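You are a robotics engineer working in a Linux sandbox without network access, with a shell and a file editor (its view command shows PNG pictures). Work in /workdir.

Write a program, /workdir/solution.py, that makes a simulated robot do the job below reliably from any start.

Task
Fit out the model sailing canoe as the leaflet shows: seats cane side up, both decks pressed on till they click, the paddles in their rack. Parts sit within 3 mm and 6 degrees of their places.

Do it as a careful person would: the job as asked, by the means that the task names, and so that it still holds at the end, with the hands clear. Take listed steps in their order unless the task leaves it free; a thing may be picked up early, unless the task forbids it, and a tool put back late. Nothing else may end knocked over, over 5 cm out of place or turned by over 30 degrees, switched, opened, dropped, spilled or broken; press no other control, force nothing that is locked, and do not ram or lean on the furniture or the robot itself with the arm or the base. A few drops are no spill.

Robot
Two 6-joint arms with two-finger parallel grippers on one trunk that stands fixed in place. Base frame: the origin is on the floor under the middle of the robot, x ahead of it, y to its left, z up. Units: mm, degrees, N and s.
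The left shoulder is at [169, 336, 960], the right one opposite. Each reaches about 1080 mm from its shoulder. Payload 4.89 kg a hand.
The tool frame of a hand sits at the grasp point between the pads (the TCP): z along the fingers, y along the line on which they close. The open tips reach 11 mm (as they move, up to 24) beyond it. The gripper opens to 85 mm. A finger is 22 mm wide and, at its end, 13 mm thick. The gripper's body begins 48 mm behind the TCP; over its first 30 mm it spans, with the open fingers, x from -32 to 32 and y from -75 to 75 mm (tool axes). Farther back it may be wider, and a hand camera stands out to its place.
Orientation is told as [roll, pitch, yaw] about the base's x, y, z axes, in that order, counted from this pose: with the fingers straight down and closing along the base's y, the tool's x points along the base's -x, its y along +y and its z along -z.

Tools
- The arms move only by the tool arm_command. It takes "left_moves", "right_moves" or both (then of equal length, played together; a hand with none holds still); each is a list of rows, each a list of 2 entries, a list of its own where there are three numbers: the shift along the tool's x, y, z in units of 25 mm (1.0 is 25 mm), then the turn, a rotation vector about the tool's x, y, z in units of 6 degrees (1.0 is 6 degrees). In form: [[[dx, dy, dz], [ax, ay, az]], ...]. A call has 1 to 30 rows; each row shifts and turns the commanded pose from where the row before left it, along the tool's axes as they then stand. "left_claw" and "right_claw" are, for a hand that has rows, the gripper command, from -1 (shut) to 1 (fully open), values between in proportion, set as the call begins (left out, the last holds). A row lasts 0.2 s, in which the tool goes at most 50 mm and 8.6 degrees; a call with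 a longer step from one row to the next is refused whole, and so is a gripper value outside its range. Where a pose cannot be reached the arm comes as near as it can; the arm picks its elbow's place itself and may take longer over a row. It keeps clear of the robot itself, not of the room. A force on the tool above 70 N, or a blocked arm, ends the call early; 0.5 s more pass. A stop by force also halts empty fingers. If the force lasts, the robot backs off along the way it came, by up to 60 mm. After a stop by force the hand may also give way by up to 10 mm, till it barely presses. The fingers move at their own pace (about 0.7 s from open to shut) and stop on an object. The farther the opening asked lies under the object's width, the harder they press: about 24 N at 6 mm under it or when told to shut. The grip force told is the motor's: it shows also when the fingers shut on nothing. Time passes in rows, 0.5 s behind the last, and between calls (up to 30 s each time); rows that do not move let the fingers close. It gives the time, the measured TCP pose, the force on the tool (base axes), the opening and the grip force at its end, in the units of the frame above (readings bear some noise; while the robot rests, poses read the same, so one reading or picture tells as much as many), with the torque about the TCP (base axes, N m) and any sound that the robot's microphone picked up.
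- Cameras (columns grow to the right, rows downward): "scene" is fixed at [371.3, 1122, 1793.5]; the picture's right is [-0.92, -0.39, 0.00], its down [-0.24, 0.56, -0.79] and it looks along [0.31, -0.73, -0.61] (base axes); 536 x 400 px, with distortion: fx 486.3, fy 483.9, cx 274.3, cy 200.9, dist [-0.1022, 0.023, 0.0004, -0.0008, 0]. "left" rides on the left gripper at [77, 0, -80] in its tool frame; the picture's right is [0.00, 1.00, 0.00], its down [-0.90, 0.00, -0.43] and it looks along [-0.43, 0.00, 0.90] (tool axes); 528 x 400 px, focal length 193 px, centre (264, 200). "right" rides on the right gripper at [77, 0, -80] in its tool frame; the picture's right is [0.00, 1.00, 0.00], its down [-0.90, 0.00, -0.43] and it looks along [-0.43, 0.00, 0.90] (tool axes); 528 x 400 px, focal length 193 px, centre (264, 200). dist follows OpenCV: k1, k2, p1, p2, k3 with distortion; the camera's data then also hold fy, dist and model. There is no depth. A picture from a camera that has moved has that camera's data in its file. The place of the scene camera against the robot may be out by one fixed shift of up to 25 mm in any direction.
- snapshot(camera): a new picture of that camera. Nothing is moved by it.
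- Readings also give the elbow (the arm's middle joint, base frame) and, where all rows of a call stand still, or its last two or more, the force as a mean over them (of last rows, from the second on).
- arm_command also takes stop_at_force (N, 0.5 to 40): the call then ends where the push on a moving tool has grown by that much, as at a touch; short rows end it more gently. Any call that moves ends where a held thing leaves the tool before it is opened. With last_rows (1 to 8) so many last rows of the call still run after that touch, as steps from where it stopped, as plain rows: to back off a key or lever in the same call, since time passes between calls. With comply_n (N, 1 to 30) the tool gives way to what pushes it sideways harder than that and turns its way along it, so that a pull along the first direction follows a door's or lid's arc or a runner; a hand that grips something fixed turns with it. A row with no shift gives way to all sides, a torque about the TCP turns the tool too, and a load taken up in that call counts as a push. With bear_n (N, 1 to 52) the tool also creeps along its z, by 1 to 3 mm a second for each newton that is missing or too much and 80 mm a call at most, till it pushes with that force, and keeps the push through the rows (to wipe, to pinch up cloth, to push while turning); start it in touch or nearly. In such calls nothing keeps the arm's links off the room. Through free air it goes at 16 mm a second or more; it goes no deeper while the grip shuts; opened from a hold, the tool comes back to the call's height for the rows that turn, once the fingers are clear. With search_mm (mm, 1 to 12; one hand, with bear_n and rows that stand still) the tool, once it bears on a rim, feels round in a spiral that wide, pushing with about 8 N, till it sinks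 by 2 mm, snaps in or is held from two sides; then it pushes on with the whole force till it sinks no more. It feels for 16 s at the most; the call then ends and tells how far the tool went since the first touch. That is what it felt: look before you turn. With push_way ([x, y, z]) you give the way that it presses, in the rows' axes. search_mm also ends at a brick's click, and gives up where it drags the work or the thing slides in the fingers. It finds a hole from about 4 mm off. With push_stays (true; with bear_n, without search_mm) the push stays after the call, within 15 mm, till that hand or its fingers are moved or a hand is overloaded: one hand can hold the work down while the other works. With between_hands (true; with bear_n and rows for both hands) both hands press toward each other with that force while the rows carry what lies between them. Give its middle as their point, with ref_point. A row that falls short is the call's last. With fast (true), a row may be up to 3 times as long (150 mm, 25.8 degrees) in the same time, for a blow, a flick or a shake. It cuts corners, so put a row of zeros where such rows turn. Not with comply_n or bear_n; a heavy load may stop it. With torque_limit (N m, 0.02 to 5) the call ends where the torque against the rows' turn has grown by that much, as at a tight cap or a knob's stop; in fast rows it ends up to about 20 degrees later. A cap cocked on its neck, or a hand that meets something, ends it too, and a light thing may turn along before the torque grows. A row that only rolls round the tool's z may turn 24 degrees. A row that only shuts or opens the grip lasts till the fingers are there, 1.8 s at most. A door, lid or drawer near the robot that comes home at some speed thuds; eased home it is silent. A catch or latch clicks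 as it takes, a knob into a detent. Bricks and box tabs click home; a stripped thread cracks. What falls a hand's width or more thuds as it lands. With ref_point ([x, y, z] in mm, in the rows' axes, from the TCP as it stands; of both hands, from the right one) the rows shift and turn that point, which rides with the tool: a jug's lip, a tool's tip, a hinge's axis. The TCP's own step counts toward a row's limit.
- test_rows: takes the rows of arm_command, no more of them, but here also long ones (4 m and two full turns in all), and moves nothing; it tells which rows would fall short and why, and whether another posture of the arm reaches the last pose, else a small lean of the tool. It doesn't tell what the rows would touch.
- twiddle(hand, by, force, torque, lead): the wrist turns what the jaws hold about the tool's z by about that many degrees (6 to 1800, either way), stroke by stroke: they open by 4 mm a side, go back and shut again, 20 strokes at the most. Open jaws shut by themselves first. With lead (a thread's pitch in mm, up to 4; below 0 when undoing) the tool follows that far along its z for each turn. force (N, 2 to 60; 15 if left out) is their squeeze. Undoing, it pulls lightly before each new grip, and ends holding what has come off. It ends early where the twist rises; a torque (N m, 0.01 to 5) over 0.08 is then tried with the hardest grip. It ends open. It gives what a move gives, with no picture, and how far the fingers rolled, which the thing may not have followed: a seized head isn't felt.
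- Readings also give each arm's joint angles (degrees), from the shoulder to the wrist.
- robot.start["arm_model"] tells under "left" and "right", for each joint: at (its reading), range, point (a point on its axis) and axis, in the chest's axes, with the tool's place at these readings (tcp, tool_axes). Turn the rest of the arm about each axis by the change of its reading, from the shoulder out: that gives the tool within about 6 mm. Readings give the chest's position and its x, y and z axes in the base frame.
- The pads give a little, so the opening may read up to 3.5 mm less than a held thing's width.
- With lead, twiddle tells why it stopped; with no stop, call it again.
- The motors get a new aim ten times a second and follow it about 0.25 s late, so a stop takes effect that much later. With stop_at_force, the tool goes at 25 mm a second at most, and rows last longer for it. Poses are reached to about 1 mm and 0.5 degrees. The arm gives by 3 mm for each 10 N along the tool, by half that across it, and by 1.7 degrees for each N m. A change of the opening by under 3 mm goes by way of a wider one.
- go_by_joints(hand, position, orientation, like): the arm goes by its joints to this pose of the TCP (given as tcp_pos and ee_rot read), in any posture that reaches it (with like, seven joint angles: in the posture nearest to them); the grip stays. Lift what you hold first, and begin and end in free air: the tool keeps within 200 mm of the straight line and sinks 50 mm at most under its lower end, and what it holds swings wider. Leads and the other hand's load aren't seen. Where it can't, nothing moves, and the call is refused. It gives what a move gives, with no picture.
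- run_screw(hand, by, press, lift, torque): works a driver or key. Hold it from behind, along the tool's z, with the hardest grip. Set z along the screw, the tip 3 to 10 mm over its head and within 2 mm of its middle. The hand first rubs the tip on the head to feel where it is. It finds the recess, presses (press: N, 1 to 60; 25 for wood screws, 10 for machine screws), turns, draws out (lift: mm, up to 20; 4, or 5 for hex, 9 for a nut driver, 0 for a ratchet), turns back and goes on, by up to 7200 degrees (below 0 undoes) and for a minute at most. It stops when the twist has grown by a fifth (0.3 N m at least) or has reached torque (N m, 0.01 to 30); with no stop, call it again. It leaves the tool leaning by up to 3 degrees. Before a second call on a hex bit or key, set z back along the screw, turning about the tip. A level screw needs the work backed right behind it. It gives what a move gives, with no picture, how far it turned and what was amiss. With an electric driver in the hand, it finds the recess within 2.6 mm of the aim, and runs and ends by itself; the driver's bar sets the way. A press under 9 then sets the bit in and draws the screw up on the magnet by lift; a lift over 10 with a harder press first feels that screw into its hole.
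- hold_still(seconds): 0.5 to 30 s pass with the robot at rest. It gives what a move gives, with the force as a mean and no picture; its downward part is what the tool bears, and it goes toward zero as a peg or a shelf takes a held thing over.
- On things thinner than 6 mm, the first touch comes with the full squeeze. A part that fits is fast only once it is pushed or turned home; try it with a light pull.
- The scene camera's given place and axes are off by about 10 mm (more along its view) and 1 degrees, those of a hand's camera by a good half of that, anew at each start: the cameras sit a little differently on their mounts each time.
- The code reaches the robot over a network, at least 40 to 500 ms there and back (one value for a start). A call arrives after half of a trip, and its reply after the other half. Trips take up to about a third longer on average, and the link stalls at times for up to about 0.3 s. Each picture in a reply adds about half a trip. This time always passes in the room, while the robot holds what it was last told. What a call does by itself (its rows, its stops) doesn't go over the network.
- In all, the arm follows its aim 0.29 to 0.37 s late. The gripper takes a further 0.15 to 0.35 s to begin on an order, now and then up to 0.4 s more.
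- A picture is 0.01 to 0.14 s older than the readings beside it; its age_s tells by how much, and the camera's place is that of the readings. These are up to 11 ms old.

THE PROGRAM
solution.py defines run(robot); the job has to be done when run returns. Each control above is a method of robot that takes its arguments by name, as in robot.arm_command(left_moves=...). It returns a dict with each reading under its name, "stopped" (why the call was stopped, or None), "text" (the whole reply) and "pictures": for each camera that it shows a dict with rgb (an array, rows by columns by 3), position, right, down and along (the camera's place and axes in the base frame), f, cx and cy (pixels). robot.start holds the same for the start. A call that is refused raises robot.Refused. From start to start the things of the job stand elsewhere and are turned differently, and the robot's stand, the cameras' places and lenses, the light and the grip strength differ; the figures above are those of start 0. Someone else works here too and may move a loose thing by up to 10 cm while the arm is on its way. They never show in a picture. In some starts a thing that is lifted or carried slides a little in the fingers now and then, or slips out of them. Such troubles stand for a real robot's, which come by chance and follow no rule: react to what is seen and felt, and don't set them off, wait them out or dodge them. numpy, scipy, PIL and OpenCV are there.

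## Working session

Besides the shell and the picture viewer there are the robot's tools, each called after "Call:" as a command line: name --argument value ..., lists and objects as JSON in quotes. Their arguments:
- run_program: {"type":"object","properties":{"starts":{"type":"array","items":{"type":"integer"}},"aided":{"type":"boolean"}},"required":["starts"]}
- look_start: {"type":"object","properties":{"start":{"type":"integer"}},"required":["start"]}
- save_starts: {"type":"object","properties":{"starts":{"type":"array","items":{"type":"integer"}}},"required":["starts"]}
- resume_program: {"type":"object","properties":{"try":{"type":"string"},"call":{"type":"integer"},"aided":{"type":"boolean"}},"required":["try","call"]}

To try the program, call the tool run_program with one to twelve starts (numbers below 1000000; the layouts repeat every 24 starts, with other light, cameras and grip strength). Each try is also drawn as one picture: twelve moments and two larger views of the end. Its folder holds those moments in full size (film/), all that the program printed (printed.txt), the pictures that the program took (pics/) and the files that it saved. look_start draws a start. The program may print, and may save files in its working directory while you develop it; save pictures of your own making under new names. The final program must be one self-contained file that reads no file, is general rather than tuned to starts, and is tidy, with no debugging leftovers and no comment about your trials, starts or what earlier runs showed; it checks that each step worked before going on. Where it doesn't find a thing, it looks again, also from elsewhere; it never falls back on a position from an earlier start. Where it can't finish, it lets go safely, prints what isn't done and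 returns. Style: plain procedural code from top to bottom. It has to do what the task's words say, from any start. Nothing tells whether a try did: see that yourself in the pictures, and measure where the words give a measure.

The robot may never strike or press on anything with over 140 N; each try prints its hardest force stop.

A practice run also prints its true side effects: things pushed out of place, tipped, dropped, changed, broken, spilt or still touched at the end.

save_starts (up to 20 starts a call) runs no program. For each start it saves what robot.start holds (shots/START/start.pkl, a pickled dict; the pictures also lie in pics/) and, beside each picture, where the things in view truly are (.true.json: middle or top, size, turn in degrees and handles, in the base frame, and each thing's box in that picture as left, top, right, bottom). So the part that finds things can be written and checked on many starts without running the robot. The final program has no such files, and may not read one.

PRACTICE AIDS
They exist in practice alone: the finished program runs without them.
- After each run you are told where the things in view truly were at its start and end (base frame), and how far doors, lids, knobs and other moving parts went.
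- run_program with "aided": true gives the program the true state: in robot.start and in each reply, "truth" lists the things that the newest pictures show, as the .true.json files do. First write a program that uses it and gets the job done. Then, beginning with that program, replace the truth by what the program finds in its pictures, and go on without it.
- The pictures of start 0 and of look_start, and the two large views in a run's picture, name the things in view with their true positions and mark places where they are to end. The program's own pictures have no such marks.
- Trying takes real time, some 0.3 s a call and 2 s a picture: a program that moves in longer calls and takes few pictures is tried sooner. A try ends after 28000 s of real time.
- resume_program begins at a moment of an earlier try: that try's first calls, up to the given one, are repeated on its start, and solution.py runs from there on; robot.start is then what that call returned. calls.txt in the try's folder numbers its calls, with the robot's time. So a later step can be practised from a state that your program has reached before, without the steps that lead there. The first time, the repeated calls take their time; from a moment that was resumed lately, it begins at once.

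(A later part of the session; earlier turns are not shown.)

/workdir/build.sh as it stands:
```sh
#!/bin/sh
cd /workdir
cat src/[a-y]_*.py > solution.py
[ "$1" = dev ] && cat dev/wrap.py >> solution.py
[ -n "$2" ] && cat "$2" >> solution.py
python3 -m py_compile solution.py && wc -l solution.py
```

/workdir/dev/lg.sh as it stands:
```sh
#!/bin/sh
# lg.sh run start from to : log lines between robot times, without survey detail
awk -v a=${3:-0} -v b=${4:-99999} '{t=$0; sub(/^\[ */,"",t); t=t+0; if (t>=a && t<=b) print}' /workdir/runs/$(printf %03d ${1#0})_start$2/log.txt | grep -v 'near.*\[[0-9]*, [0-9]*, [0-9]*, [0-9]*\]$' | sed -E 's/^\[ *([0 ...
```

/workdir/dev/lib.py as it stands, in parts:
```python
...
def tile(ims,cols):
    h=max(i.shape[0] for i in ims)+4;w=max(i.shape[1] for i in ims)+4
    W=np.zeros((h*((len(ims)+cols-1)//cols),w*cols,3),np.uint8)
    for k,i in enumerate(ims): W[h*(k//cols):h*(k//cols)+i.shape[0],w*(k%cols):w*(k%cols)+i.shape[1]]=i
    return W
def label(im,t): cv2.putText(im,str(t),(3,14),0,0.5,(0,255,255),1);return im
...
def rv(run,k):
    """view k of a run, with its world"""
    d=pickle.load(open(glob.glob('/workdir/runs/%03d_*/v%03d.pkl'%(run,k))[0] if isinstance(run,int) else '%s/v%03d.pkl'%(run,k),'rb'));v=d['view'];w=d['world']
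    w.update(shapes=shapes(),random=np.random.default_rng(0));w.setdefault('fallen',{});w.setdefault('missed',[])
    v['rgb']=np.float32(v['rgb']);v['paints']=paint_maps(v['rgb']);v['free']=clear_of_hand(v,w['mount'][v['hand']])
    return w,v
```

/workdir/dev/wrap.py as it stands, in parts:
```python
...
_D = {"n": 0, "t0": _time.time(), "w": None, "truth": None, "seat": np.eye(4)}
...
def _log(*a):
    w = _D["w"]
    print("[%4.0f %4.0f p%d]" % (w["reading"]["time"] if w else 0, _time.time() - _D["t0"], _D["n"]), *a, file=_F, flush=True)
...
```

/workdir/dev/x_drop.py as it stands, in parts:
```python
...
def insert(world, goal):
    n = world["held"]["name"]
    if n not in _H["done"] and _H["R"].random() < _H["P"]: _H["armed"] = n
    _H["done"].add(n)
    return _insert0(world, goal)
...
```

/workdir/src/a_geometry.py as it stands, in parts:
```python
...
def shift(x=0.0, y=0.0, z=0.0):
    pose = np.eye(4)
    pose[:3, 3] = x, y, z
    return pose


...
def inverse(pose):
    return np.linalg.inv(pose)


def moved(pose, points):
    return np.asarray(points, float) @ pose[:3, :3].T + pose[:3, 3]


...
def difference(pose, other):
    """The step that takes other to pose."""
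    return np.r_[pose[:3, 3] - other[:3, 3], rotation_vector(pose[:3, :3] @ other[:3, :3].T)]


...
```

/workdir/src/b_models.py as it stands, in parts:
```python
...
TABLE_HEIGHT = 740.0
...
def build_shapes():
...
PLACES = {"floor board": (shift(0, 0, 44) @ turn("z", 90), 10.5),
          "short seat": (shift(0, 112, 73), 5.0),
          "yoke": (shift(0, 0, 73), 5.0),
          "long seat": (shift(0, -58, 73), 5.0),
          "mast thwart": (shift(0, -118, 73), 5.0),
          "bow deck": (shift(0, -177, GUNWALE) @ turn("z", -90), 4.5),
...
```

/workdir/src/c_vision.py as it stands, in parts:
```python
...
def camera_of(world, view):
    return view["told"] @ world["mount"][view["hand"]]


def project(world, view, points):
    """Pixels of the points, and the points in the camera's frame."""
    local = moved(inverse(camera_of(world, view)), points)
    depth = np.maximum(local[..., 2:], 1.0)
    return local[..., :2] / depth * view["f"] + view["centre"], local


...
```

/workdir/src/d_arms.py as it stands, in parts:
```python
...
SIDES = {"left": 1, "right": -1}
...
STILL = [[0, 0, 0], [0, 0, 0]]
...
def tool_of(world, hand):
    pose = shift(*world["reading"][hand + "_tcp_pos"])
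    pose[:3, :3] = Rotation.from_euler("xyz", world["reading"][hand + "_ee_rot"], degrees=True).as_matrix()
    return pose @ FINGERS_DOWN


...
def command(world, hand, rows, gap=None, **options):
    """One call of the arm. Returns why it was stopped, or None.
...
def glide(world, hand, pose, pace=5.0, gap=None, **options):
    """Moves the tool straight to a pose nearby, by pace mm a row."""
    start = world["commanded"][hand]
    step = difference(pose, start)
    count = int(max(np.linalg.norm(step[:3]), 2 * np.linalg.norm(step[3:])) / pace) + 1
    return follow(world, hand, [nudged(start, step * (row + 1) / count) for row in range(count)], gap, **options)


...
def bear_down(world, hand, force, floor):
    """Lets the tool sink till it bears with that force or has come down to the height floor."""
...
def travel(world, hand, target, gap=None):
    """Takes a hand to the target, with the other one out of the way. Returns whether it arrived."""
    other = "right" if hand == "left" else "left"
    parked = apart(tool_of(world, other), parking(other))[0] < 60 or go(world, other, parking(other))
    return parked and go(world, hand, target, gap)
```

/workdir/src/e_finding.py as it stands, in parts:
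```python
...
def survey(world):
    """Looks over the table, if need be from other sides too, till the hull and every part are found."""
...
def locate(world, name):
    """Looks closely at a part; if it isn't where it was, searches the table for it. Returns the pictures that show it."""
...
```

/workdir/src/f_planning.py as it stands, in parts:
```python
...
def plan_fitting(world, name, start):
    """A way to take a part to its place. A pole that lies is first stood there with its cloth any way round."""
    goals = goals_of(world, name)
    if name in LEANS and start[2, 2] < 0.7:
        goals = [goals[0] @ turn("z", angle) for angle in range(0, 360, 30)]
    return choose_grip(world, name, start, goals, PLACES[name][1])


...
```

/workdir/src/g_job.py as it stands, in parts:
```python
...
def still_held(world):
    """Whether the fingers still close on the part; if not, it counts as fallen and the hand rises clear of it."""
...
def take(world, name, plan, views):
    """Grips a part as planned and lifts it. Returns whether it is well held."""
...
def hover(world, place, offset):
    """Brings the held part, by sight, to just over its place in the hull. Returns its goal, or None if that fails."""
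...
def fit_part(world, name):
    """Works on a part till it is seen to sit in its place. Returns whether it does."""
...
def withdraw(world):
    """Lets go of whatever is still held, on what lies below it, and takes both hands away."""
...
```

View /tmp/a.png

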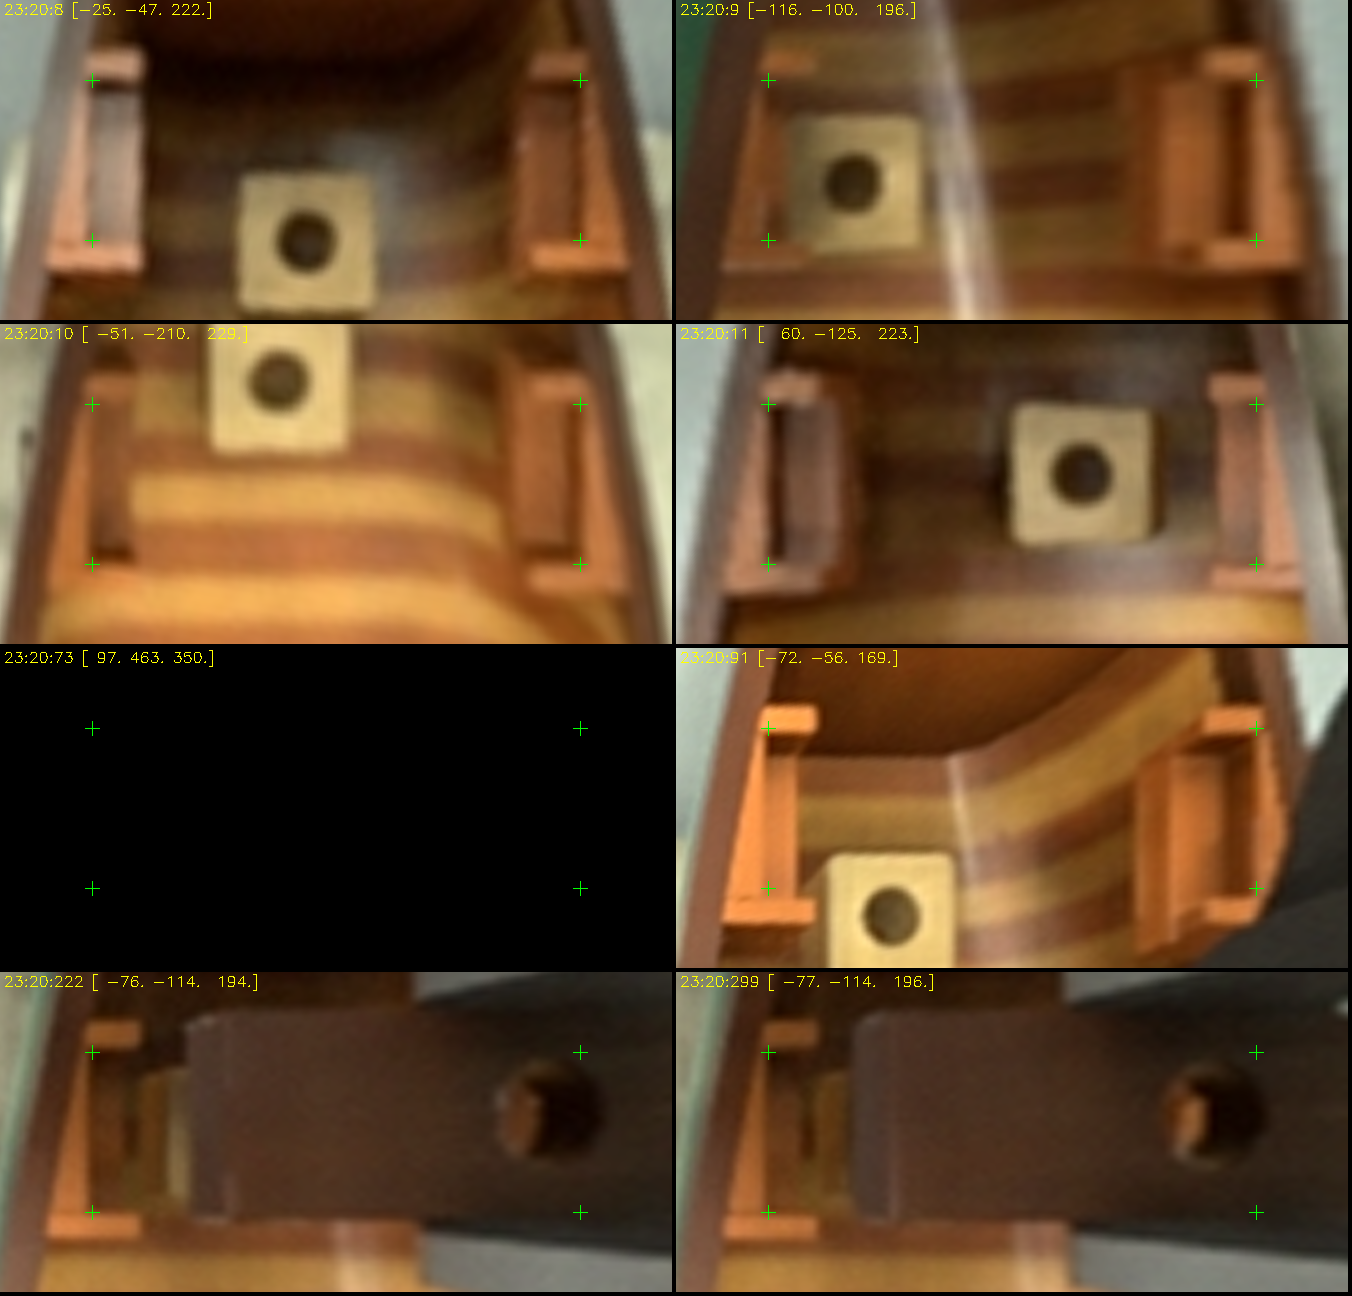

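```bash
cd /workdir && cat > dev/x_search.py <<'E'


# ================= practice only: tries the arm's own spiral search from known offsets
def run(robot):
    world = {"robot": robot, "reading": robot.start, "chest": np.array(robot.start["chest position"]), "table": TABLE_HEIGHT,
             "random": np.random.default_rng(0), "shapes": build_shapes(), "mount": {hand: np.eye(4) for hand in SIDES},
             "poses": {}, "held": None, "doubted": np.eye(4), "missed": [], "fallen": {}, "put in": set(), "fitted": []}
    world["commanded"] = {hand: tool_of(world, hand) for hand in SIDES}
    survey(world)
    for name in ("mast thwart", "stern deck", "pennant"):
        if name == "stern deck":
            fit_part(world, name); continue
        views = locate(world, name)
        plan = plan_fitting(world, name, world["poses"][name])
        if not (plan and take(world, name, plan, views)): continue
        held = world["held"]; hand, depth = held["hand"], PLACES[name][1]
        place = inverse(world["poses"]["hull"]) @ plan["goal"]
        for offset, force, wide in (((1.2, 0), 4, 2), ((-1.2, 0), 4, 2), ((0, 1.3), 8, 2), ((-1.2, -1.2), 4, 3), ((2.2, 0.7), 4, 3), ((-0.8, 0.5), 8, 3)):
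            above = shift(z=depth + 22) @ world["poses"]["hull"] @ place @ inverse(held["pose"])
            if not still_held(world) or not travel(world, hand, above): break
            goal = hover(world, place, offset)
            if goal is None: continue
            seat = (goal @ inverse(held["pose"]))[2, 3]
            bear_down(world, hand, 3, seat + 0.8)
            if tool_of(world, hand)[2, 3] > seat + 2:
                t = world["reading"]["time"]
                command(world, hand, [STILL] * 5, bear_n=force, search_mm=wide, push_way=(-tool_of(world, hand)[2, :3]).tolist())
                _log("** SEARCH", offset, force, wide, "t %.1f" % (world["reading"]["time"] - t), difference(tool_of(world, hand), _D["seat"]), world["reading"][hand + "_ft_force"], [l for l in world["reading"]["text"].split("\n") if not l.startswith(("left_", "right_", "chest", "time"))])
            if still_held(world):
                glide(world, hand, shift(z=max(above[2, 3] - tool_of(world, hand)[2, 3], 1)) @ world["commanded"][hand], 3, stop_at_force=10)
        if still_held(world) and insert(world, plan["goal"]):
            locate(world, name); world["fitted"].append(name)
    withdraw(world)
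E
./build.sh dev dev/x_search.py
```

```text
1987 solution.py
```

Call:
run_program --starts '[6,21]' --aided true

```text
start 6: the program ran to its end; ended at 723 s after 269 calls; force stops 0; side effects: none; picture: runs/024_start6/film.png
truly, at the start (base frame, mm): short seat middle [854.0, 385.0, 748.0], turned -163.0 degrees; carrying yoke middle [876.0, 196.0, 760.0], turned -100.0 degrees; long seat middle [866.0, 139.0, 760.0], turned -100.0 degrees; mast thwart middle [850.0, 26.0, 744.0], turned -101.0 degrees; floor board middle [1006.0, -345.0, 744.0], turned 56.0 degrees; mast middle [897.0, -240.0, 838.0], turned -90.0 degrees; pennant middle [899.0, -442.0, 783.0], turned 90.0 degrees; paddle middle [898.0, -338.0, 811.0], turned 0.0 degrees; paddle middle [898.0, -379.0, 811.0], turned 0.0 degrees; bow deck middle [703.0, -349.0, 752.0], turned 121.0 degrees; stern deck middle [655.0, 268.0, 752.0], turned -16.0 degrees; parts rest middle [885.0, 240.0, 748.0], turned -100.0 degrees
truly, at the end (base frame, mm): short seat middle [854.0, 385.0, 748.0], turned -163.0 degrees; carrying yoke middle [876.0, 196.0, 760.0], turned -100.0 degrees; long seat middle [866.0, 139.0, 760.0], turned -100.0 degrees; mast thwart middle [697.0, -158.0, 813.0], turned -90.0 degrees; floor board middle [1006.0, -345.0, 744.0], turned 56.0 degrees; mast middle [897.0, -240.0, 838.0], turned -90.0 degrees; pennant middle [696.0, 154.0, 860.0], turned -85.0 degrees; paddle middle [898.0, -337.0, 811.0], turned 0.0 degrees; paddle middle [898.0, -378.0, 811.0], turned 0.0 degrees; bow deck middle [703.0, -349.0, 752.0], turned 121.0 degrees; stern deck middle [698.0, 139.0, 826.0], turned -91.0 degrees

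start 21: the program ran to its end; ended at 860 s after 405 calls; force stops 0; side effects: canoe thwart is still touched; picture: runs/024_start21/film.png
truly, at the start (base frame, mm): short seat middle [679.0, 325.0, 744.0], turned -108.0 degrees; carrying yoke middle [899.0, 253.0, 760.0], turned -104.0 degrees; long seat middle [885.0, 197.0, 760.0], turned -104.0 degrees; mast thwart middle [906.0, -6.0, 744.0], turned -78.0 degrees; floor board middle [951.0, -189.0, 744.0], turned -68.0 degrees; mast middle [858.0, -213.0, 838.0], turned -95.0 degrees; pennant middle [842.0, -415.0, 783.0], turned 85.0 degrees; paddle middle [850.0, -311.0, 811.0], turned -5.0 degrees; paddle middle [847.0, -352.0, 811.0], turned -5.0 degrees; bow deck middle [701.0, -377.0, 752.0], turned -76.0 degrees; stern deck middle [932.0, 76.0, 752.0], turned -92.0 degrees; parts block middle [850.0, -313.0, 751.0], turned -95.0 degrees; wooden triangle middle [804.0, -525.0, 748.0], turned -42.0 degrees; canoe hull middle [722.0, 10.0, 789.0], turned -90.0 degrees; wooden circle middle [750.0, -640.0, 748.0], turned -90.0 degrees; wooden square middle [880.0, -630.0, 748.0], turned -66.0 degrees
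truly, at the end (base frame, mm): short seat middle [679.0, 325.0, 744.0], turned -108.0 degrees; carrying yoke middle [899.0, 253.0, 760.0], turned -104.0 degrees; long seat middle [885.0, 197.0, 760.0], turned -104.0 degrees; mast thwart middle [395.0, -599.0, 1054.0], turned -90.0 degrees; floor board middle [951.0, -189.0, 744.0], turned -68.0 degrees; mast middle [858.0, -213.0, 838.0], turned -95.0 degrees; pennant middle [842.0, -415.0, 783.0], turned 85.0 degrees; paddle middle [850.0, -311.0, 811.0], turned -5.0 degrees; paddle middle [847.0, -352.0, 811.0], turned -5.0 degrees; bow deck middle [701.0, -377.0, 752.0], turned -76.0 degrees; stern deck middle [698.0, 189.0, 826.0], turned -90.0 degrees
```

```bash
cd /workdir; for s in 6 21; do echo == $s; W=330 dev/lg.sh 24 $s | grep -E 'bear|SEARCH|\*\*|SLID|take|insert|seated|plan' | head -60; done
```

```text
== 6
146 p19] plan mast thwart ('left', 'cost 1.2 w 20 open 32', ([849.8, 25.7, 767. , 0. , 0.3, -11.2]), 'to', ([ 697.4, -158.2, 836.9, -0. , -0. , -0.1]), 'tip 0')
172 p22] take mast thwart gap 19.9
192 p24] bear 3 off [ 1.3 -0.2 4. 0.1 -0. -0. ] F [-0.7, 0.6, 2.66]
199 p24] ! left ['bear_n', 'search_mm'] ['the left tool went since the first touch: [-1.4, 0.7, -4.8]', 'stopped in row 5 (left hand): it sank and bears again, or is held from two sides; the commanded pose is now th'] gap 19.9 [698.6, -157.7, 836.7]
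199 p24] ** SEARCH (1.2, 0) 4 2 t 6.6 [ 0.1 0.5 -0.6 -0.6 0.2 0.8] [0.5, -1.2, 0.7] ["left joints allow a turn about the tool's z of: [210.0, -140.0]", 'the left tool went since the first touch: [-1.4, 0.7, -4.8]', 'stopped in row 5 (left hand): it sank and bears again, or is held from two sides; the commanded pose is now the me
225 p26] bear 3 off [-1. -0.3 3.7 -0.1 0.3 0.2] F [-0.02, 0.21, 3.14]
233 p26] ! left ['bear_n', 'search_mm'] ['the left tool went since the first touch: [0.2, 0.3, -4.6]', 'stopped in row 5 (left hand): it sank and bears again, or is held from two sides; the commanded pose is now th'] gap 19.9 [697.5, -157.6, 836.6]
233 p26] ** SEARCH (-1.2, 0) 4 2 t 8.0 [-1. 0.4 -0.9 0.2 -1.7 -0.4] [0.5, -0.5, 1.3] ["left joints allow a turn about the tool's z of: [200.0, -140.0]", 'the left tool went since the first touch: [0.2, 0.3, -4.6]', 'stopped in row 5 (left hand): it sank and bears again, or is held from two sides; the commanded pose is now the me
254 p28] bear 3 off [ 0.1 1. 4.4 -0. -0. 0.1] F [-0.25, 0.19, 2.74]
260 p28] ! left ['bear_n', 'search_mm'] ['the left tool went since the first touch: [0.3, -1.6, -5.2]', 'stopped in row 5 (left hand): it sank and bears again, or is held from two sides; the commanded pose is now th'] gap 19.9 [698.9, -158.3, 836.1]
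260 p28] ** SEARCH (0, 1.3) 8 2 t 6.3 [ 0.4 -0.3 -1. 0.1 0.4 -0.1] [0.1, 0.6, 1.0] ["left joints allow a turn about the tool's z of: [200.0, -140.0]", 'the left tool went since the first touch: [0.3, -1.6, -5.2]', 'stopped in row 5 (left hand): it sank and bears again, or is held from two sides; the commanded pose is now the mea
265 p29] grip share 0.72/468 SLID [ 0.1 0. 0.8 -0. 0. 0. ] change [-0.2 0.2 -0.8 -0.1 -0.1 0. ] met 0.68
278 p30] bear 3 off [-1.1 -1. 5. -0.1 -0.1 -0.1] F [0.07, 0.13, 2.8]
295 p30] ! left ['bear_n', 'search_mm'] ['the left tool went since the first touch: [-1.3, 2.7, -0.2]'] gap 19.9 [696.5, -156.7, 841.1]
295 p30] ** SEARCH (-1.2, -1.2) 4 3 t 17.2 [-2.2 1.6 4.7 0.3 -0.3 2.3] [7.9, -0.1, 4.6] ["left joints allow a turn about the tool's z of: [210.0, -140.0]", 'the left tool went since the first touch: [-1.3, 2.7, -0.2]']
315 p32] bear 3 off [ 2.7 -0. 4.7 0. 0.1 -0.1] F [-0.41, 0.42, 2.98]
325 p32] ! left ['bear_n', 'search_mm'] ['the left tool went since the first touch: [-1.7, -0.2, -4.6]', 'stopped in row 5 (left hand): it sank and bears again, or is held from two sides; the commanded pose is now th'] gap 19.9 [699.1, -158.3, 836.4]
325 p32] ** SEARCH (2.2, 0.7) 4 3 t 10.5 [ 1.1 -0.2 0.2 0.4 1.4 0.4] [-0.8, 0.0, 1.1] ["left joints allow a turn about the tool's z of: [200.0, -140.0]", 'the left tool went since the first touch: [-1.7, -0.2, -4.6]', 'stopped in row 5 (left hand): it sank and bears again, or is held from two sides; the commanded pose is now the
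330 p33] grip share 0.64/380 SLID [ 0.5 -0. 0.3 0. 0. -0. ] change [-0. -0.1 0. 0. -0. 0. ] met 0.62
347 p34] bear 3 off [-0.7 0.4 4.7 -0.2 0.2 0. ] F [-0.04, 0.04, 2.96]
352 p34] ! left ['bear_n', 'search_mm'] ['the left tool went since the first touch: [0.1, 0.4, -3.0]', 'stopped in row 5 (left hand): it sank and bears again, or is held from two sides; the commanded pose is now th'] gap 19.9 [697.3, -157.6, 838.0]
352 p34] ** SEARCH (-0.8, 0.5) 8 3 t 5.1 [-0.6 0.5 1.7 -0.6 0.5 0.5] [1.3, -0.5, 0.3] ["left joints allow a turn about the tool's z of: [200.0, -140.0]", 'the left tool went since the first touch: [0.1, 0.4, -3.0]', 'stopped in row 5 (left hand): it sank and bears again, or is held from two sides; the commanded pose is now the m
371 p36] bear 3 off [-0. 0. 1. 0. -0.2 0.2] F [-0.22, 0.34, 2.74]
377 p37] insert
384 p39] seated mast thwart [-0.1 0.5 -0.2 0. 1.4 0.2] met 0.65 col 0.58 [37, 38]
397 p41] plan stern deck ('left', 'cost 0.1 w 16 open 28', ([657. , 268.1, 775.2, -0.1, 0.2, -16.3]), 'to', ([697.7, 136.8, 849.4, -0. , -0. , -90.1]), 'tip 0')
414 p44] take stern deck gap 16.3
431 p46] ! left ['bear_n'] ['heard: snap'] gap 16.3 [697.9, 137.8, 849.0]
431 p46] bear 3 off [0.4 0.4 0.1 0.1 0.1 0.1] F [0.51, 0.05, 0.75]
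436 p46] insert
445 p48] seated stern deck [-0. 0.1 -0.1 -0.2 0.4 -0.7] met 0.68 col 0.70 [46, 47]
461 p50] plan pennant ('right', 'cost 1.0 w 6 open 18', ([ 898.1, -428.6, 832.9, 1.9, -0.5, -75.2]), 'to', ([697.7, 136.8, 911. , -0. , -0. , 104.9]), 'tip 0')
483 p53] take pennant gap 5.8
514 p55] bear 3 off [-0.2 1. -0.8 0.2 0. -0.3] F [-0.2, -0.23, 1.38]
539 p57] bear 3 off [ 0.4 -1. 14.1 0.2 0.1 -0.2] F [-0.09, -0.21, 2.85]
549 p57] ! right ['bear_n', 'search_mm'] ['the right tool went since the first touch: [0.0, 0.6, -15.3]', 'stopped in row 5 (right hand): it sank and bears again, or is held from two sides; the commanded pose is now t'] gap 5.8 [697.9, 136.5, 909.0]
549 p57] ** SEARCH (-1.2, 0) 4 2 t 9.5 [ 0.3 -0.6 -1.1 -0.1 -0.1 1. ] [0.7, 0.4, 0.3] ["right joints allow a turn about the tool's z of: [240.0, -100.0]", 'the right tool went since the first touch: [0.0, 0.6, -15.3]', 'stopped in row 5 (right hand): it sank and bears again, or is held from two sides; the commanded pose is now t
567 p59] bear 3 off [-1. 0. 13.3 -0.1 0. -0. ] F [-0.09, -0.15, 3.11]
570 p59] ! right ['bear_n', 'search_mm'] ['the right tool went since the first touch: [0.6, 0.2, -15.0]', 'stopped in row 5 (right hand): it sank and bears again, or is held from two sides; the commanded pose is now t'] gap 5.8 [697.3, 137.2, 908.8]
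570 p59] ** SEARCH (0, 1.3) 8 2 t 3.2 [-0.4 0.2 -1.6 0. -0.7 -0. ] [-0.4, 0.9, 0.7] ["right joints allow a turn about the tool's z of: [240.0, -100.0]", 'the right tool went since the first touch: [0.6, 0.2, -15.0]', 'stopped in row 5 (right hand): it sank and bears again, or is held from two sides; the commanded pose is now the
589 p61] bear 3 off [ 1.9 -1.1 13.5 -0.2 0. -0. ] F [-0.08, 0.19, 3.01]
597 p61] ! right ['bear_n', 'search_mm'] ['the right tool went since the first touch: [-2.9, 1.5, -15.2]', 'stopped in row 5 (right hand): it sank and bears again, or is held from two sides; the commanded pose is now t'] gap 5.8 [696.7, 137.5, 908.5]
597 p61] ** SEARCH (-1.2, -1.2) 4 3 t 7.9 [-1.1 0.3 -1.7 0.2 -0.8 -0. ] [-0.8, 0.3, 1.0] ["right joints allow a turn about the tool's z of: [240.0, -100.0]", 'the right tool went since the first touch: [-2.9, 1.5, -15.2]', 'stopped in row 5 (right hand): it sank and bears again, or is held from two sides; the commanded pose is n
622 p63] bear 3 off [-1. 2. 13.3 0.1 0.3 0. ] F [-0.06, -0.05, 3.12]
630 p63] ! right ['bear_n', 'search_mm'] ['the right tool went since the first touch: [2.1, 0.5, -15.1]', 'stopped in row 5 (right hand): it sank and bears again, or is held from two sides; the commanded pose is now t'] gap 5.8 [698.5, 139.5, 908.4]
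630 p63] ** SEARCH (2.2, 0.7) 4 3 t 7.3 [ 1.3 2.4 -1.8 -0.6 0.5 0. ] [1.1, 0.7, 0.3] ["right joints allow a turn about the tool's z of: [240.0, -100.0]", 'the right tool went since the first touch: [2.1, 0.5, -15.1]', 'stopped in row 5 (right hand): it sank and bears again, or is held from two sides; the commanded pose is now th
660 p65] bear 3 off [-0.2 -0.7 13.5 0.1 0. 0. ] F [-0.08, -0.08, 3.21]
677 p65] ! right ['bear_n', 'search_mm'] ['the right tool went since the first touch: [-2.4, -0.1, -2.2]'] gap 5.8 [695.2, 136.4, 921.1]
677 p65] ** SEARCH (-0.8, 0.5) 8 3 t 17.2 [-2.4 -0.9 11.1 -0.1 -0.8 0.6] [2.1, -1.0, 6.3] ["right joints allow a turn about the tool's z of: [240.0, -100.0]", 'the right tool went since the first touch: [-2.4, -0.1, -2.2]']
681 p66] grip share 0.85/282 SLID [-0. 0.1 0.9 0. 0. -0. ] change [-0.3 -0.1 -1.4 0.1 -0. -0. ] met 0.65
695 p67] bear 3 off [-0.1 0.4 -3.2 0.1 -0.1 -0.2] F [0.08, 0.04, 0.71]
695 p68] home share 0.83/291 SLID [-0. 0.1 0.6 4.9 1.3 -0. ]
703 p68] insert
711 p70] seated pennant [ 0.1 -0.5 -1. -3.6 -1. 4.7] met 0.78 col 0.49 [68, 69]
711 p70] ** not in place pennant [ 0.1 -0.5 -1. -3.6 -1. 4.7]
== 21
146 p19] plan mast thwart ('right', 'cost 1.1 w 20 open 32', ([903.7, -6.3, 768. , 2.2, -11.6, 11.9]), 'to', ([ 695.7, -108. , 837.1, 0. , -12. , -0. ]), 'tip 0')
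166 p22] take mast thwart gap 19.8
184 p24] bear 3 off [ 1.4 0.2 4.7 0.1 -0.1 0.1] F [-0.15, -0.02, 2.74]
191 p24] ! right ['bear_n', 'search_mm'] ['the right tool went since the first touch: [-0.9, -0.9, -4.8]', 'stopped in row 5 (right hand): it sank and bears again, or is held from two sides; the commanded pose is now t'] gap 19.8 [696.8, -108.5, 837.2]
191 p24] ** SEARCH (1.2, 0) 4 2 t 7.2 [ 0.6 -0.8 -0.2 0.1 0.9 0.3] [-0.6, 0.5, 0.7] ["right joints allow a turn about the tool's z of: [160.0, -190.0]", 'the right tool went since the first touch: [-0.9, -0.9, -4.8]', 'stopped in row 5 (right hand): it sank and bears again, or is held from two sides; the commanded pose is now th
211 p26] bear 3 off [-1. 0.1 3.9 0. -0.2 -0.1] F [0.22, -0.29, 2.96]
218 p26] ! right ['bear_n', 'search_mm'] ['the right tool went since the first touch: [1.3, -0.2, -4.7]', 'stopped in row 5 (right hand): it sank and bears again, or is held from two sides; the commanded pose is now t'] gap 19.8 [696.4, -107.7, 837.0]
218 p26] ** SEARCH (-1.2, 0) 4 2 t 7.0 [ 0.4 0.1 -0.7 -0.3 -0.5 0.6] [-0.4, 0.0, 1.0] ["right joints allow a turn about the tool's z of: [160.0, -190.0]", 'the right tool went since the first touch: [1.3, -0.2, -4.7]', 'stopped in row 5 (right hand): it sank and bears again, or is held from two sides; the commanded pose is now t
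234 p28] bear 3 off [ 0.6 1.8 4.4 -0.1 -0.1 -0.1] F [-0.31, -0.24, 2.79]
251 p28] ! right ['bear_n', 'search_mm'] ['the right tool went since the first touch: [0.9, -1.7, -5.1]'] gap 19.8 [697.2, -107.4, 836.9]
251 p28] ** SEARCH (0, 1.3) 8 2 t 17.1 [ 1.3 0.3 -0.7 -0.1 0.8 -0.3] [-9.8, 1.9, 7.2] ["right joints allow a turn about the tool's z of: [160.0, -190.0]", 'the right tool went since the first touch: [0.9, -1.7, -5.1]']
277 p30] bear 3 off [-1.4 -1.5 3.8 0. 0.3 -0.2] F [0.07, -0.17, 2.86]
282 p30] ! right ['bear_n', 'search_mm'] ['the right tool went since the first touch: [-0.9, 1.6, -1.5]', 'stopped in row 5 (right hand): it sank and bears again, or is held from two sides; the commanded pose is now t'] gap 19.8 [693.8, -107.4, 839.9]
282 p30] ** SEARCH (-1.2, -1.2) 4 3 t 5.3 [-2.4 0.3 2.5 -0.4 0.1 0.3] [0.8, -0.8, 1.1] ["right joints allow a turn about the tool's z of: [160.0, -190.0]", 'the right tool went since the first touch: [-0.9, 1.6, -1.5]', 'stopped in row 5 (right hand): it sank and bears again, or is held from two sides; the commanded pose is now 
286 p31] grip share 0.73/438 SLID [ 1.1 0. -0.3 0. 0. 0. ] change [-0.8 0.2 0.2 0.1 0.1 0.1] met 0.51
311 p32] bear 3 off [ 2.5 0.5 4.5 0.1 -0.2 -0.1] F [-0.29, -0.31, 2.87]
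315 p32] ! right ['bear_n', 'search_mm'] ['the right tool went since the first touch: [-1.3, 0.1, -5.2]', 'stopped in row 5 (right hand): it sank and bears again, or is held from two sides; the commanded pose is now t'] gap 19.8 [696.5, -107.4, 836.8]
315 p32] ** SEARCH (2.2, 0.7) 4 3 t 4.0 [ 1.1 0.6 -0.7 -0.7 0.1 -0.1] [-0.4, -0.3, -0.4] ["right joints allow a turn about the tool's z of: [160.0, -190.0]", 'the right tool went since the first touch: [-1.3, 0.1, -5.2]', 'stopped in row 5 (right hand): it sank and bears again, or is held from two sides; the commanded pose is no
336 p34] bear 3 off [-0.1 0.5 3.5 -0.1 -0.1 0.2] F [-0.42, -0.4, 2.93]
350 p34] ! right ['bear_n', 'search_mm'] ['the right tool went since the first touch: [2.3, -1.1, -5.9]', 'stopped in row 5 (right hand): it sank and bears again, or is held from two sides; the commanded pose is now t'] gap 19.8 [697.4, -108.2, 835.3]
350 p34] ** SEARCH (-0.8, 0.5) 8 3 t 13.5 [ 2.2 -0.4 -2.4 0.3 0.7 0.9] [-1.0, 2.4, 0.0] ["right joints allow a turn about the tool's z of: [160.0, -190.0]", 'the right tool went since the first touch: [2.3, -1.1, -5.9]', 'stopped in row 5 (right hand): it sank and bears again, or is held from two sides; the commanded pose is now
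354 p35] grip share 0.72/435 SLID [-0.2 -0. 1.1 0. 0. 0. ] change [ 0.2 -0. -1.2 0. -0.1 0.1] met 0.59
370 p36] bear 3 off [ 0.4 0.1 3.7 -0. -0. 0. ] F [-0.01, -0.27, 2.91]
370 p37] ** not home share 0.88/431
388 p39] bear 3 off [ 0.2 0.4 3.5 0.1 -0.1 0. ] F [0.12, -0.03, 2.91]
388 p40] ** not home share 0.89/437
393 p41] grip share 0.82/437 SLID [-0.2 0. -0.7 -0. -0. -0. ] change [ 0.5 -0.1 0.6 0. -0.2 -0. ] met 0.60
409 p42] bear 3 off [-0.6 0.1 4.3 -0. -0.1 0.1] F [-0.03, -0.11, 2.58]
409 p43] ** not home share 0.88/454
430 p45] bear 3 off [ 0. 0.7 3.7 0. -0.2 0. ] F [0.27, -0.2, 2.67]
430 p46] ** not home share 0.86/461
446 p48] bear 3 off [-0.2 -0.4 3.9 -0. -0.1 0.1] F [0.15, -0.04, 2.67]
446 p49] ** not home share 0.87/453
463 p51] bear 3 off [ 1.6 -0.3 4.1 0.1 0. -0.3] F [-0.26, -0.13, 2.91]
463 p52] ** not home share 0.90/465
481 p54] bear 3 off [-1.5 -0.1 3.1 0.1 0.2 0.2] F [0.25, -0.07, 3.07]
481 p55] ** not home share 0.82/450
504 p57] bear 3 off [ 1.1 1.4 4.2 -0.1 -0.1 0. ] F [-0.36, -0.28, 2.96]
504 p58] ** not home share 0.90/463
523 p60] bear 3 off [-1. -0.8 3.5 0.1 -0.1 0.1] F [-0.07, -0.15, 3.09]
523 p61] ** not home share 0.87/455
551 p63] bear 3 off [ 1.2 -0.6 3.3 0. 0.1 0.2] F [-0.39, -0.18, 2.87]
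551 p64] ** not home share 0.89/471
567 p66] bear 3 off [-0.1 1. 3.9 0.3 -0.3 -0.3] F [-0.24, -0.32, 2.67]
567 p67] ** not home share 0.90/465
585 p69] bear 3 off [ 2.5 -0. 4.5 -0.1 -0.1 0.2] F [-0.29, -0.4, 2.83]
585 p70] ** not home share 0.85/467
601 p72] bear 3 off [-2.2 0.4 3.4 -0.1 0.3 -0.4] F [-0.02, -0.1, 2.51]
601 p73] ** not home share 0.78/445
622 p75] bear 3 off [-0.1 1.5 4.1 0. -0. 0.3] F [0.17, 0.03, 2.93]
622 p76] ** not home share 0.91/450
640 p78] bear 3 off [ 0.4 -0.6 3.9 -0.3 -0.2 0. ] F [-0.24, -0.18, 2.77]
640 p79] ** not home share 0.90/459
660 p81] bear 3 off [ 1.8 1.1 4.5 -0.3 -0.2 0.1] F [-0.29, -0.43, 2.68]
660 p82] ** not home share 0.89/452
680 p84] bear 3 off [-0.9 -1.2 3.9 -0.1 -0.1 -0.3] F [-0.28, -0.08, 2.67]
680 p85] ** not home share 0.90/445
688 p87] grip share 0.75/442 SLID [-0.6 0. -2.1 -0. 0. -0. ] change [ 0.6 0.1 1.9 0. -0. 0. ] met 0.66
700 p87] bear 3 off [ 1.7 -0.6 2.2 -0. 0. 0.2] F [-0.01, -0.23, 2.31]
700 p88] ** not home share 0.72/454 SLID [-1.7 -0. 1.9 -0. 0. 0. ]
```

```bash
cd /workdir/dev && export OMP_NUM_THREADS=1 OPENBLAS_NUM_THREADS=1 && cat > o2.py <<'E'
# o2.py run:start:k ... : zoom on the near end of the held mast thwart
from lib import *
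ims=[];S=9;R=56
for a in sys.argv[1:]:
    r,s,k=map(int,a.split(':'));d='/workdir/runs/%03d_start%d'%(r,s)
    w,v=rv(d,k);H=w['poses']['hull']
    side=np.sign(moved(inverse(H),camera_of(w,v)[:3,3])[0])
    c=project(w,v,moved(H,(side*30,-118,76)))[0]
    im=cv2.resize(np.uint8(np.clip(255*(v['rgb']/150)**0.7,0,255))[...,::-1],None,fx=S,fy=S,interpolation=cv2.INTER_CUBIC)
    ims.append(label(cv2.getRectSubPix(im,(R*S,R*S*2//3),(float((c[0]+.5)*S),float((c[1]+.5)*S))),a))
cv2.imwrite('/tmp/a.png',tile(ims,3))
E
python3 o2.py 23:20:224 23:20:225 23:20:228 23:20:231 23:20:240 23:20:301 24:21:36 24:21:39 24:21:42 24:21:45 24:21:69 24:21:72
```

```text
(no output)
```

View /tmp/a.png

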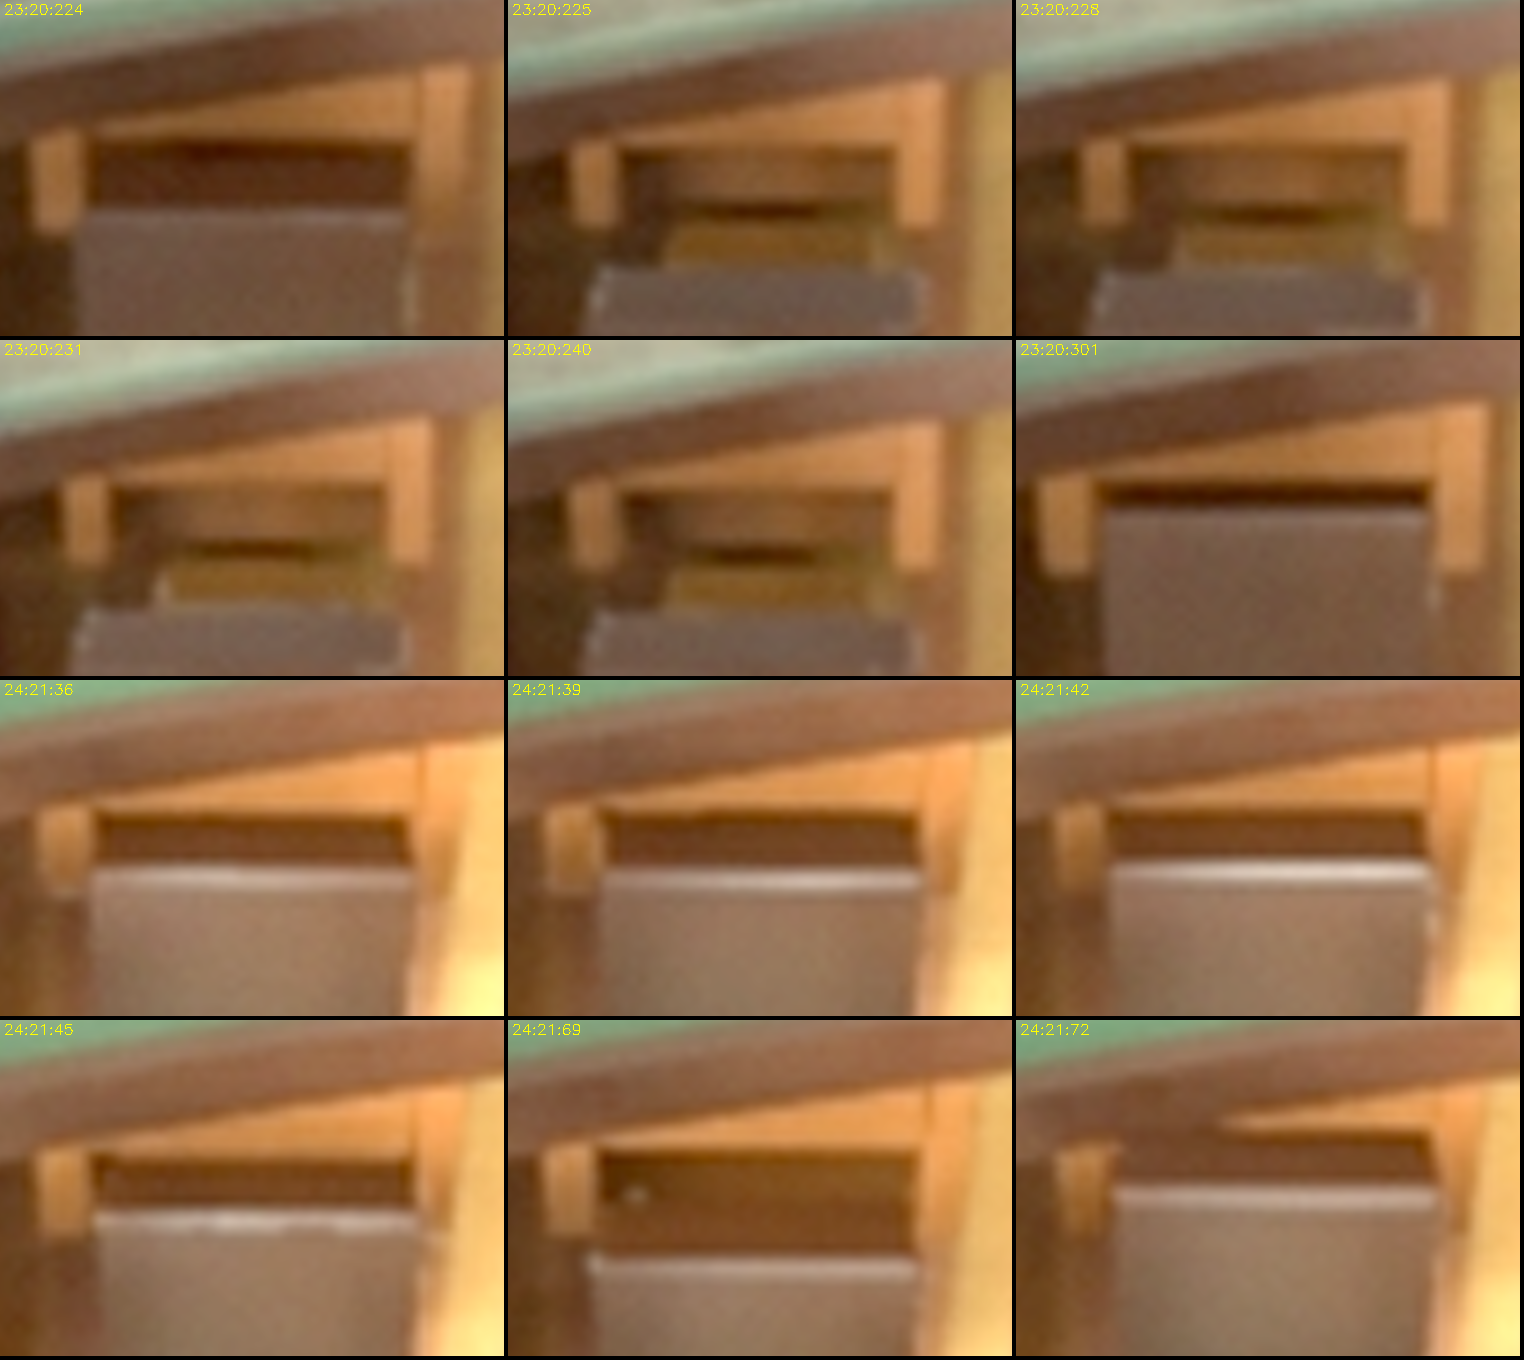

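```bash
cd /workdir && for d in runs/01[3-9]_* runs/02[0-2]_*; do [ -f $d/log.txt ] && grep -H -B3 'DROPPED' $d/log.txt | grep -E 'DROPPED|take|stopped|heard' | sed -E 's/runs\///; s/\/log.txt//; s/  +/ /g' | cut -c1-210; done; grep -c . runs/024_start21/log.txt; grep ' aim ' runs/024_start21/log.txt | awk 'NR%4==0' | cut -c1-80 | head -20
```

```text
021_start51-[ 549 760 p82] ! left [] ['stopped in row 3 (left hand): the held thing left the tool; the commanded pose is now the measured one'] gap 0.1 [721.7, -97.0, 848.7]
021_start51:[ 549 760 p82] ** DROPPED long seat [721.7 -97. 848.7]
021_start62-[ 169 296 p21] ! left ['stop_at_force'] ['stopped in row 9 (left hand): the held thing left the tool; the commanded pose is now the measured one'] gap 0.2 [830.4, 108.1, 800.2]
021_start62:[ 169 296 p21] ** DROPPED floor board [830.4 108.1 800.2]
021_start71-[ 242 398 p33] ! left [] ['stopped in row 10 (left hand): the held thing left the tool; the commanded pose is now the measured one'] gap 0.1 [823.0, 307.6, 888.1]
021_start71:[ 242 398 p33] ** DROPPED short seat [823. 307.6 888.1]
022_start45-[ 781 1092 p103] ! right ['stop_at_force'] ['stopped in row 9 (right hand): the held thing left the tool; the commanded pose is now the measured one'] gap 0.0 [850.4, -316.7, 920.4]
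022_start45:[ 783 1093 p103] ** DROPPED fore paddle [ 850.2 -316.7 991. ]
022_start84-[ 390 601 p58] ! left [] ['stopped in row 17 (left hand): the held thing left the tool; the commanded pose is now the measured one'] gap 0.0 [699.0, -144.9, 883.0]
022_start84:[ 392 602 p58] ** DROPPED long seat [ 699.8 -143.7 952.8]
205
[ 199  246 p26]    aim [ 0.1  0.2  0.   0.  -0.  -0. ]
[ 259  336 p30]    aim [ 0.2  0.1  0.   0.   0.  -0. ]
[ 322  409 p34]    aim [ 0.2  0.1  0.   0.  -0.  -0. ]
[ 378  476 p39]    aim [ 0.2 -0.   0.1  0.  -0.  -0.1]
[ 418  526 p45]    aim [-0.  -0.1  0.   0.  -0.  -0.1]
[ 455  573 p51]    aim [-0.1  0.   0.   0.  -0.  -0.1]
[ 490  625 p57]    aim [ 0.  -0.1  0.   0.  -0.  -0. ]
[ 531  699 p63]    aim [ 0.1 -0.   0.1  0.  -0.  -0.1]
[ 574  778 p69]    aim [ 0.1  0.   0.   0.  -0.  -0. ]
[ 609  842 p75]    aim [ 0.1  0.2  0.   0.  -0.  -0.1]
[ 648  915 p81]    aim [ 0.2 -0.   0.1  0.  -0.  -0.1]
[ 688  979 p87]    aim [ 0.   0.1  0.   0.  -0.  -0.1]
[ 728 1038 p93]    aim [-0.2  0.  -0.   0.  -0.  -0.1]
[ 809 1164 p104]    aim [ 0.1 -0.1 -0.   0.   0.  -0. ]
```

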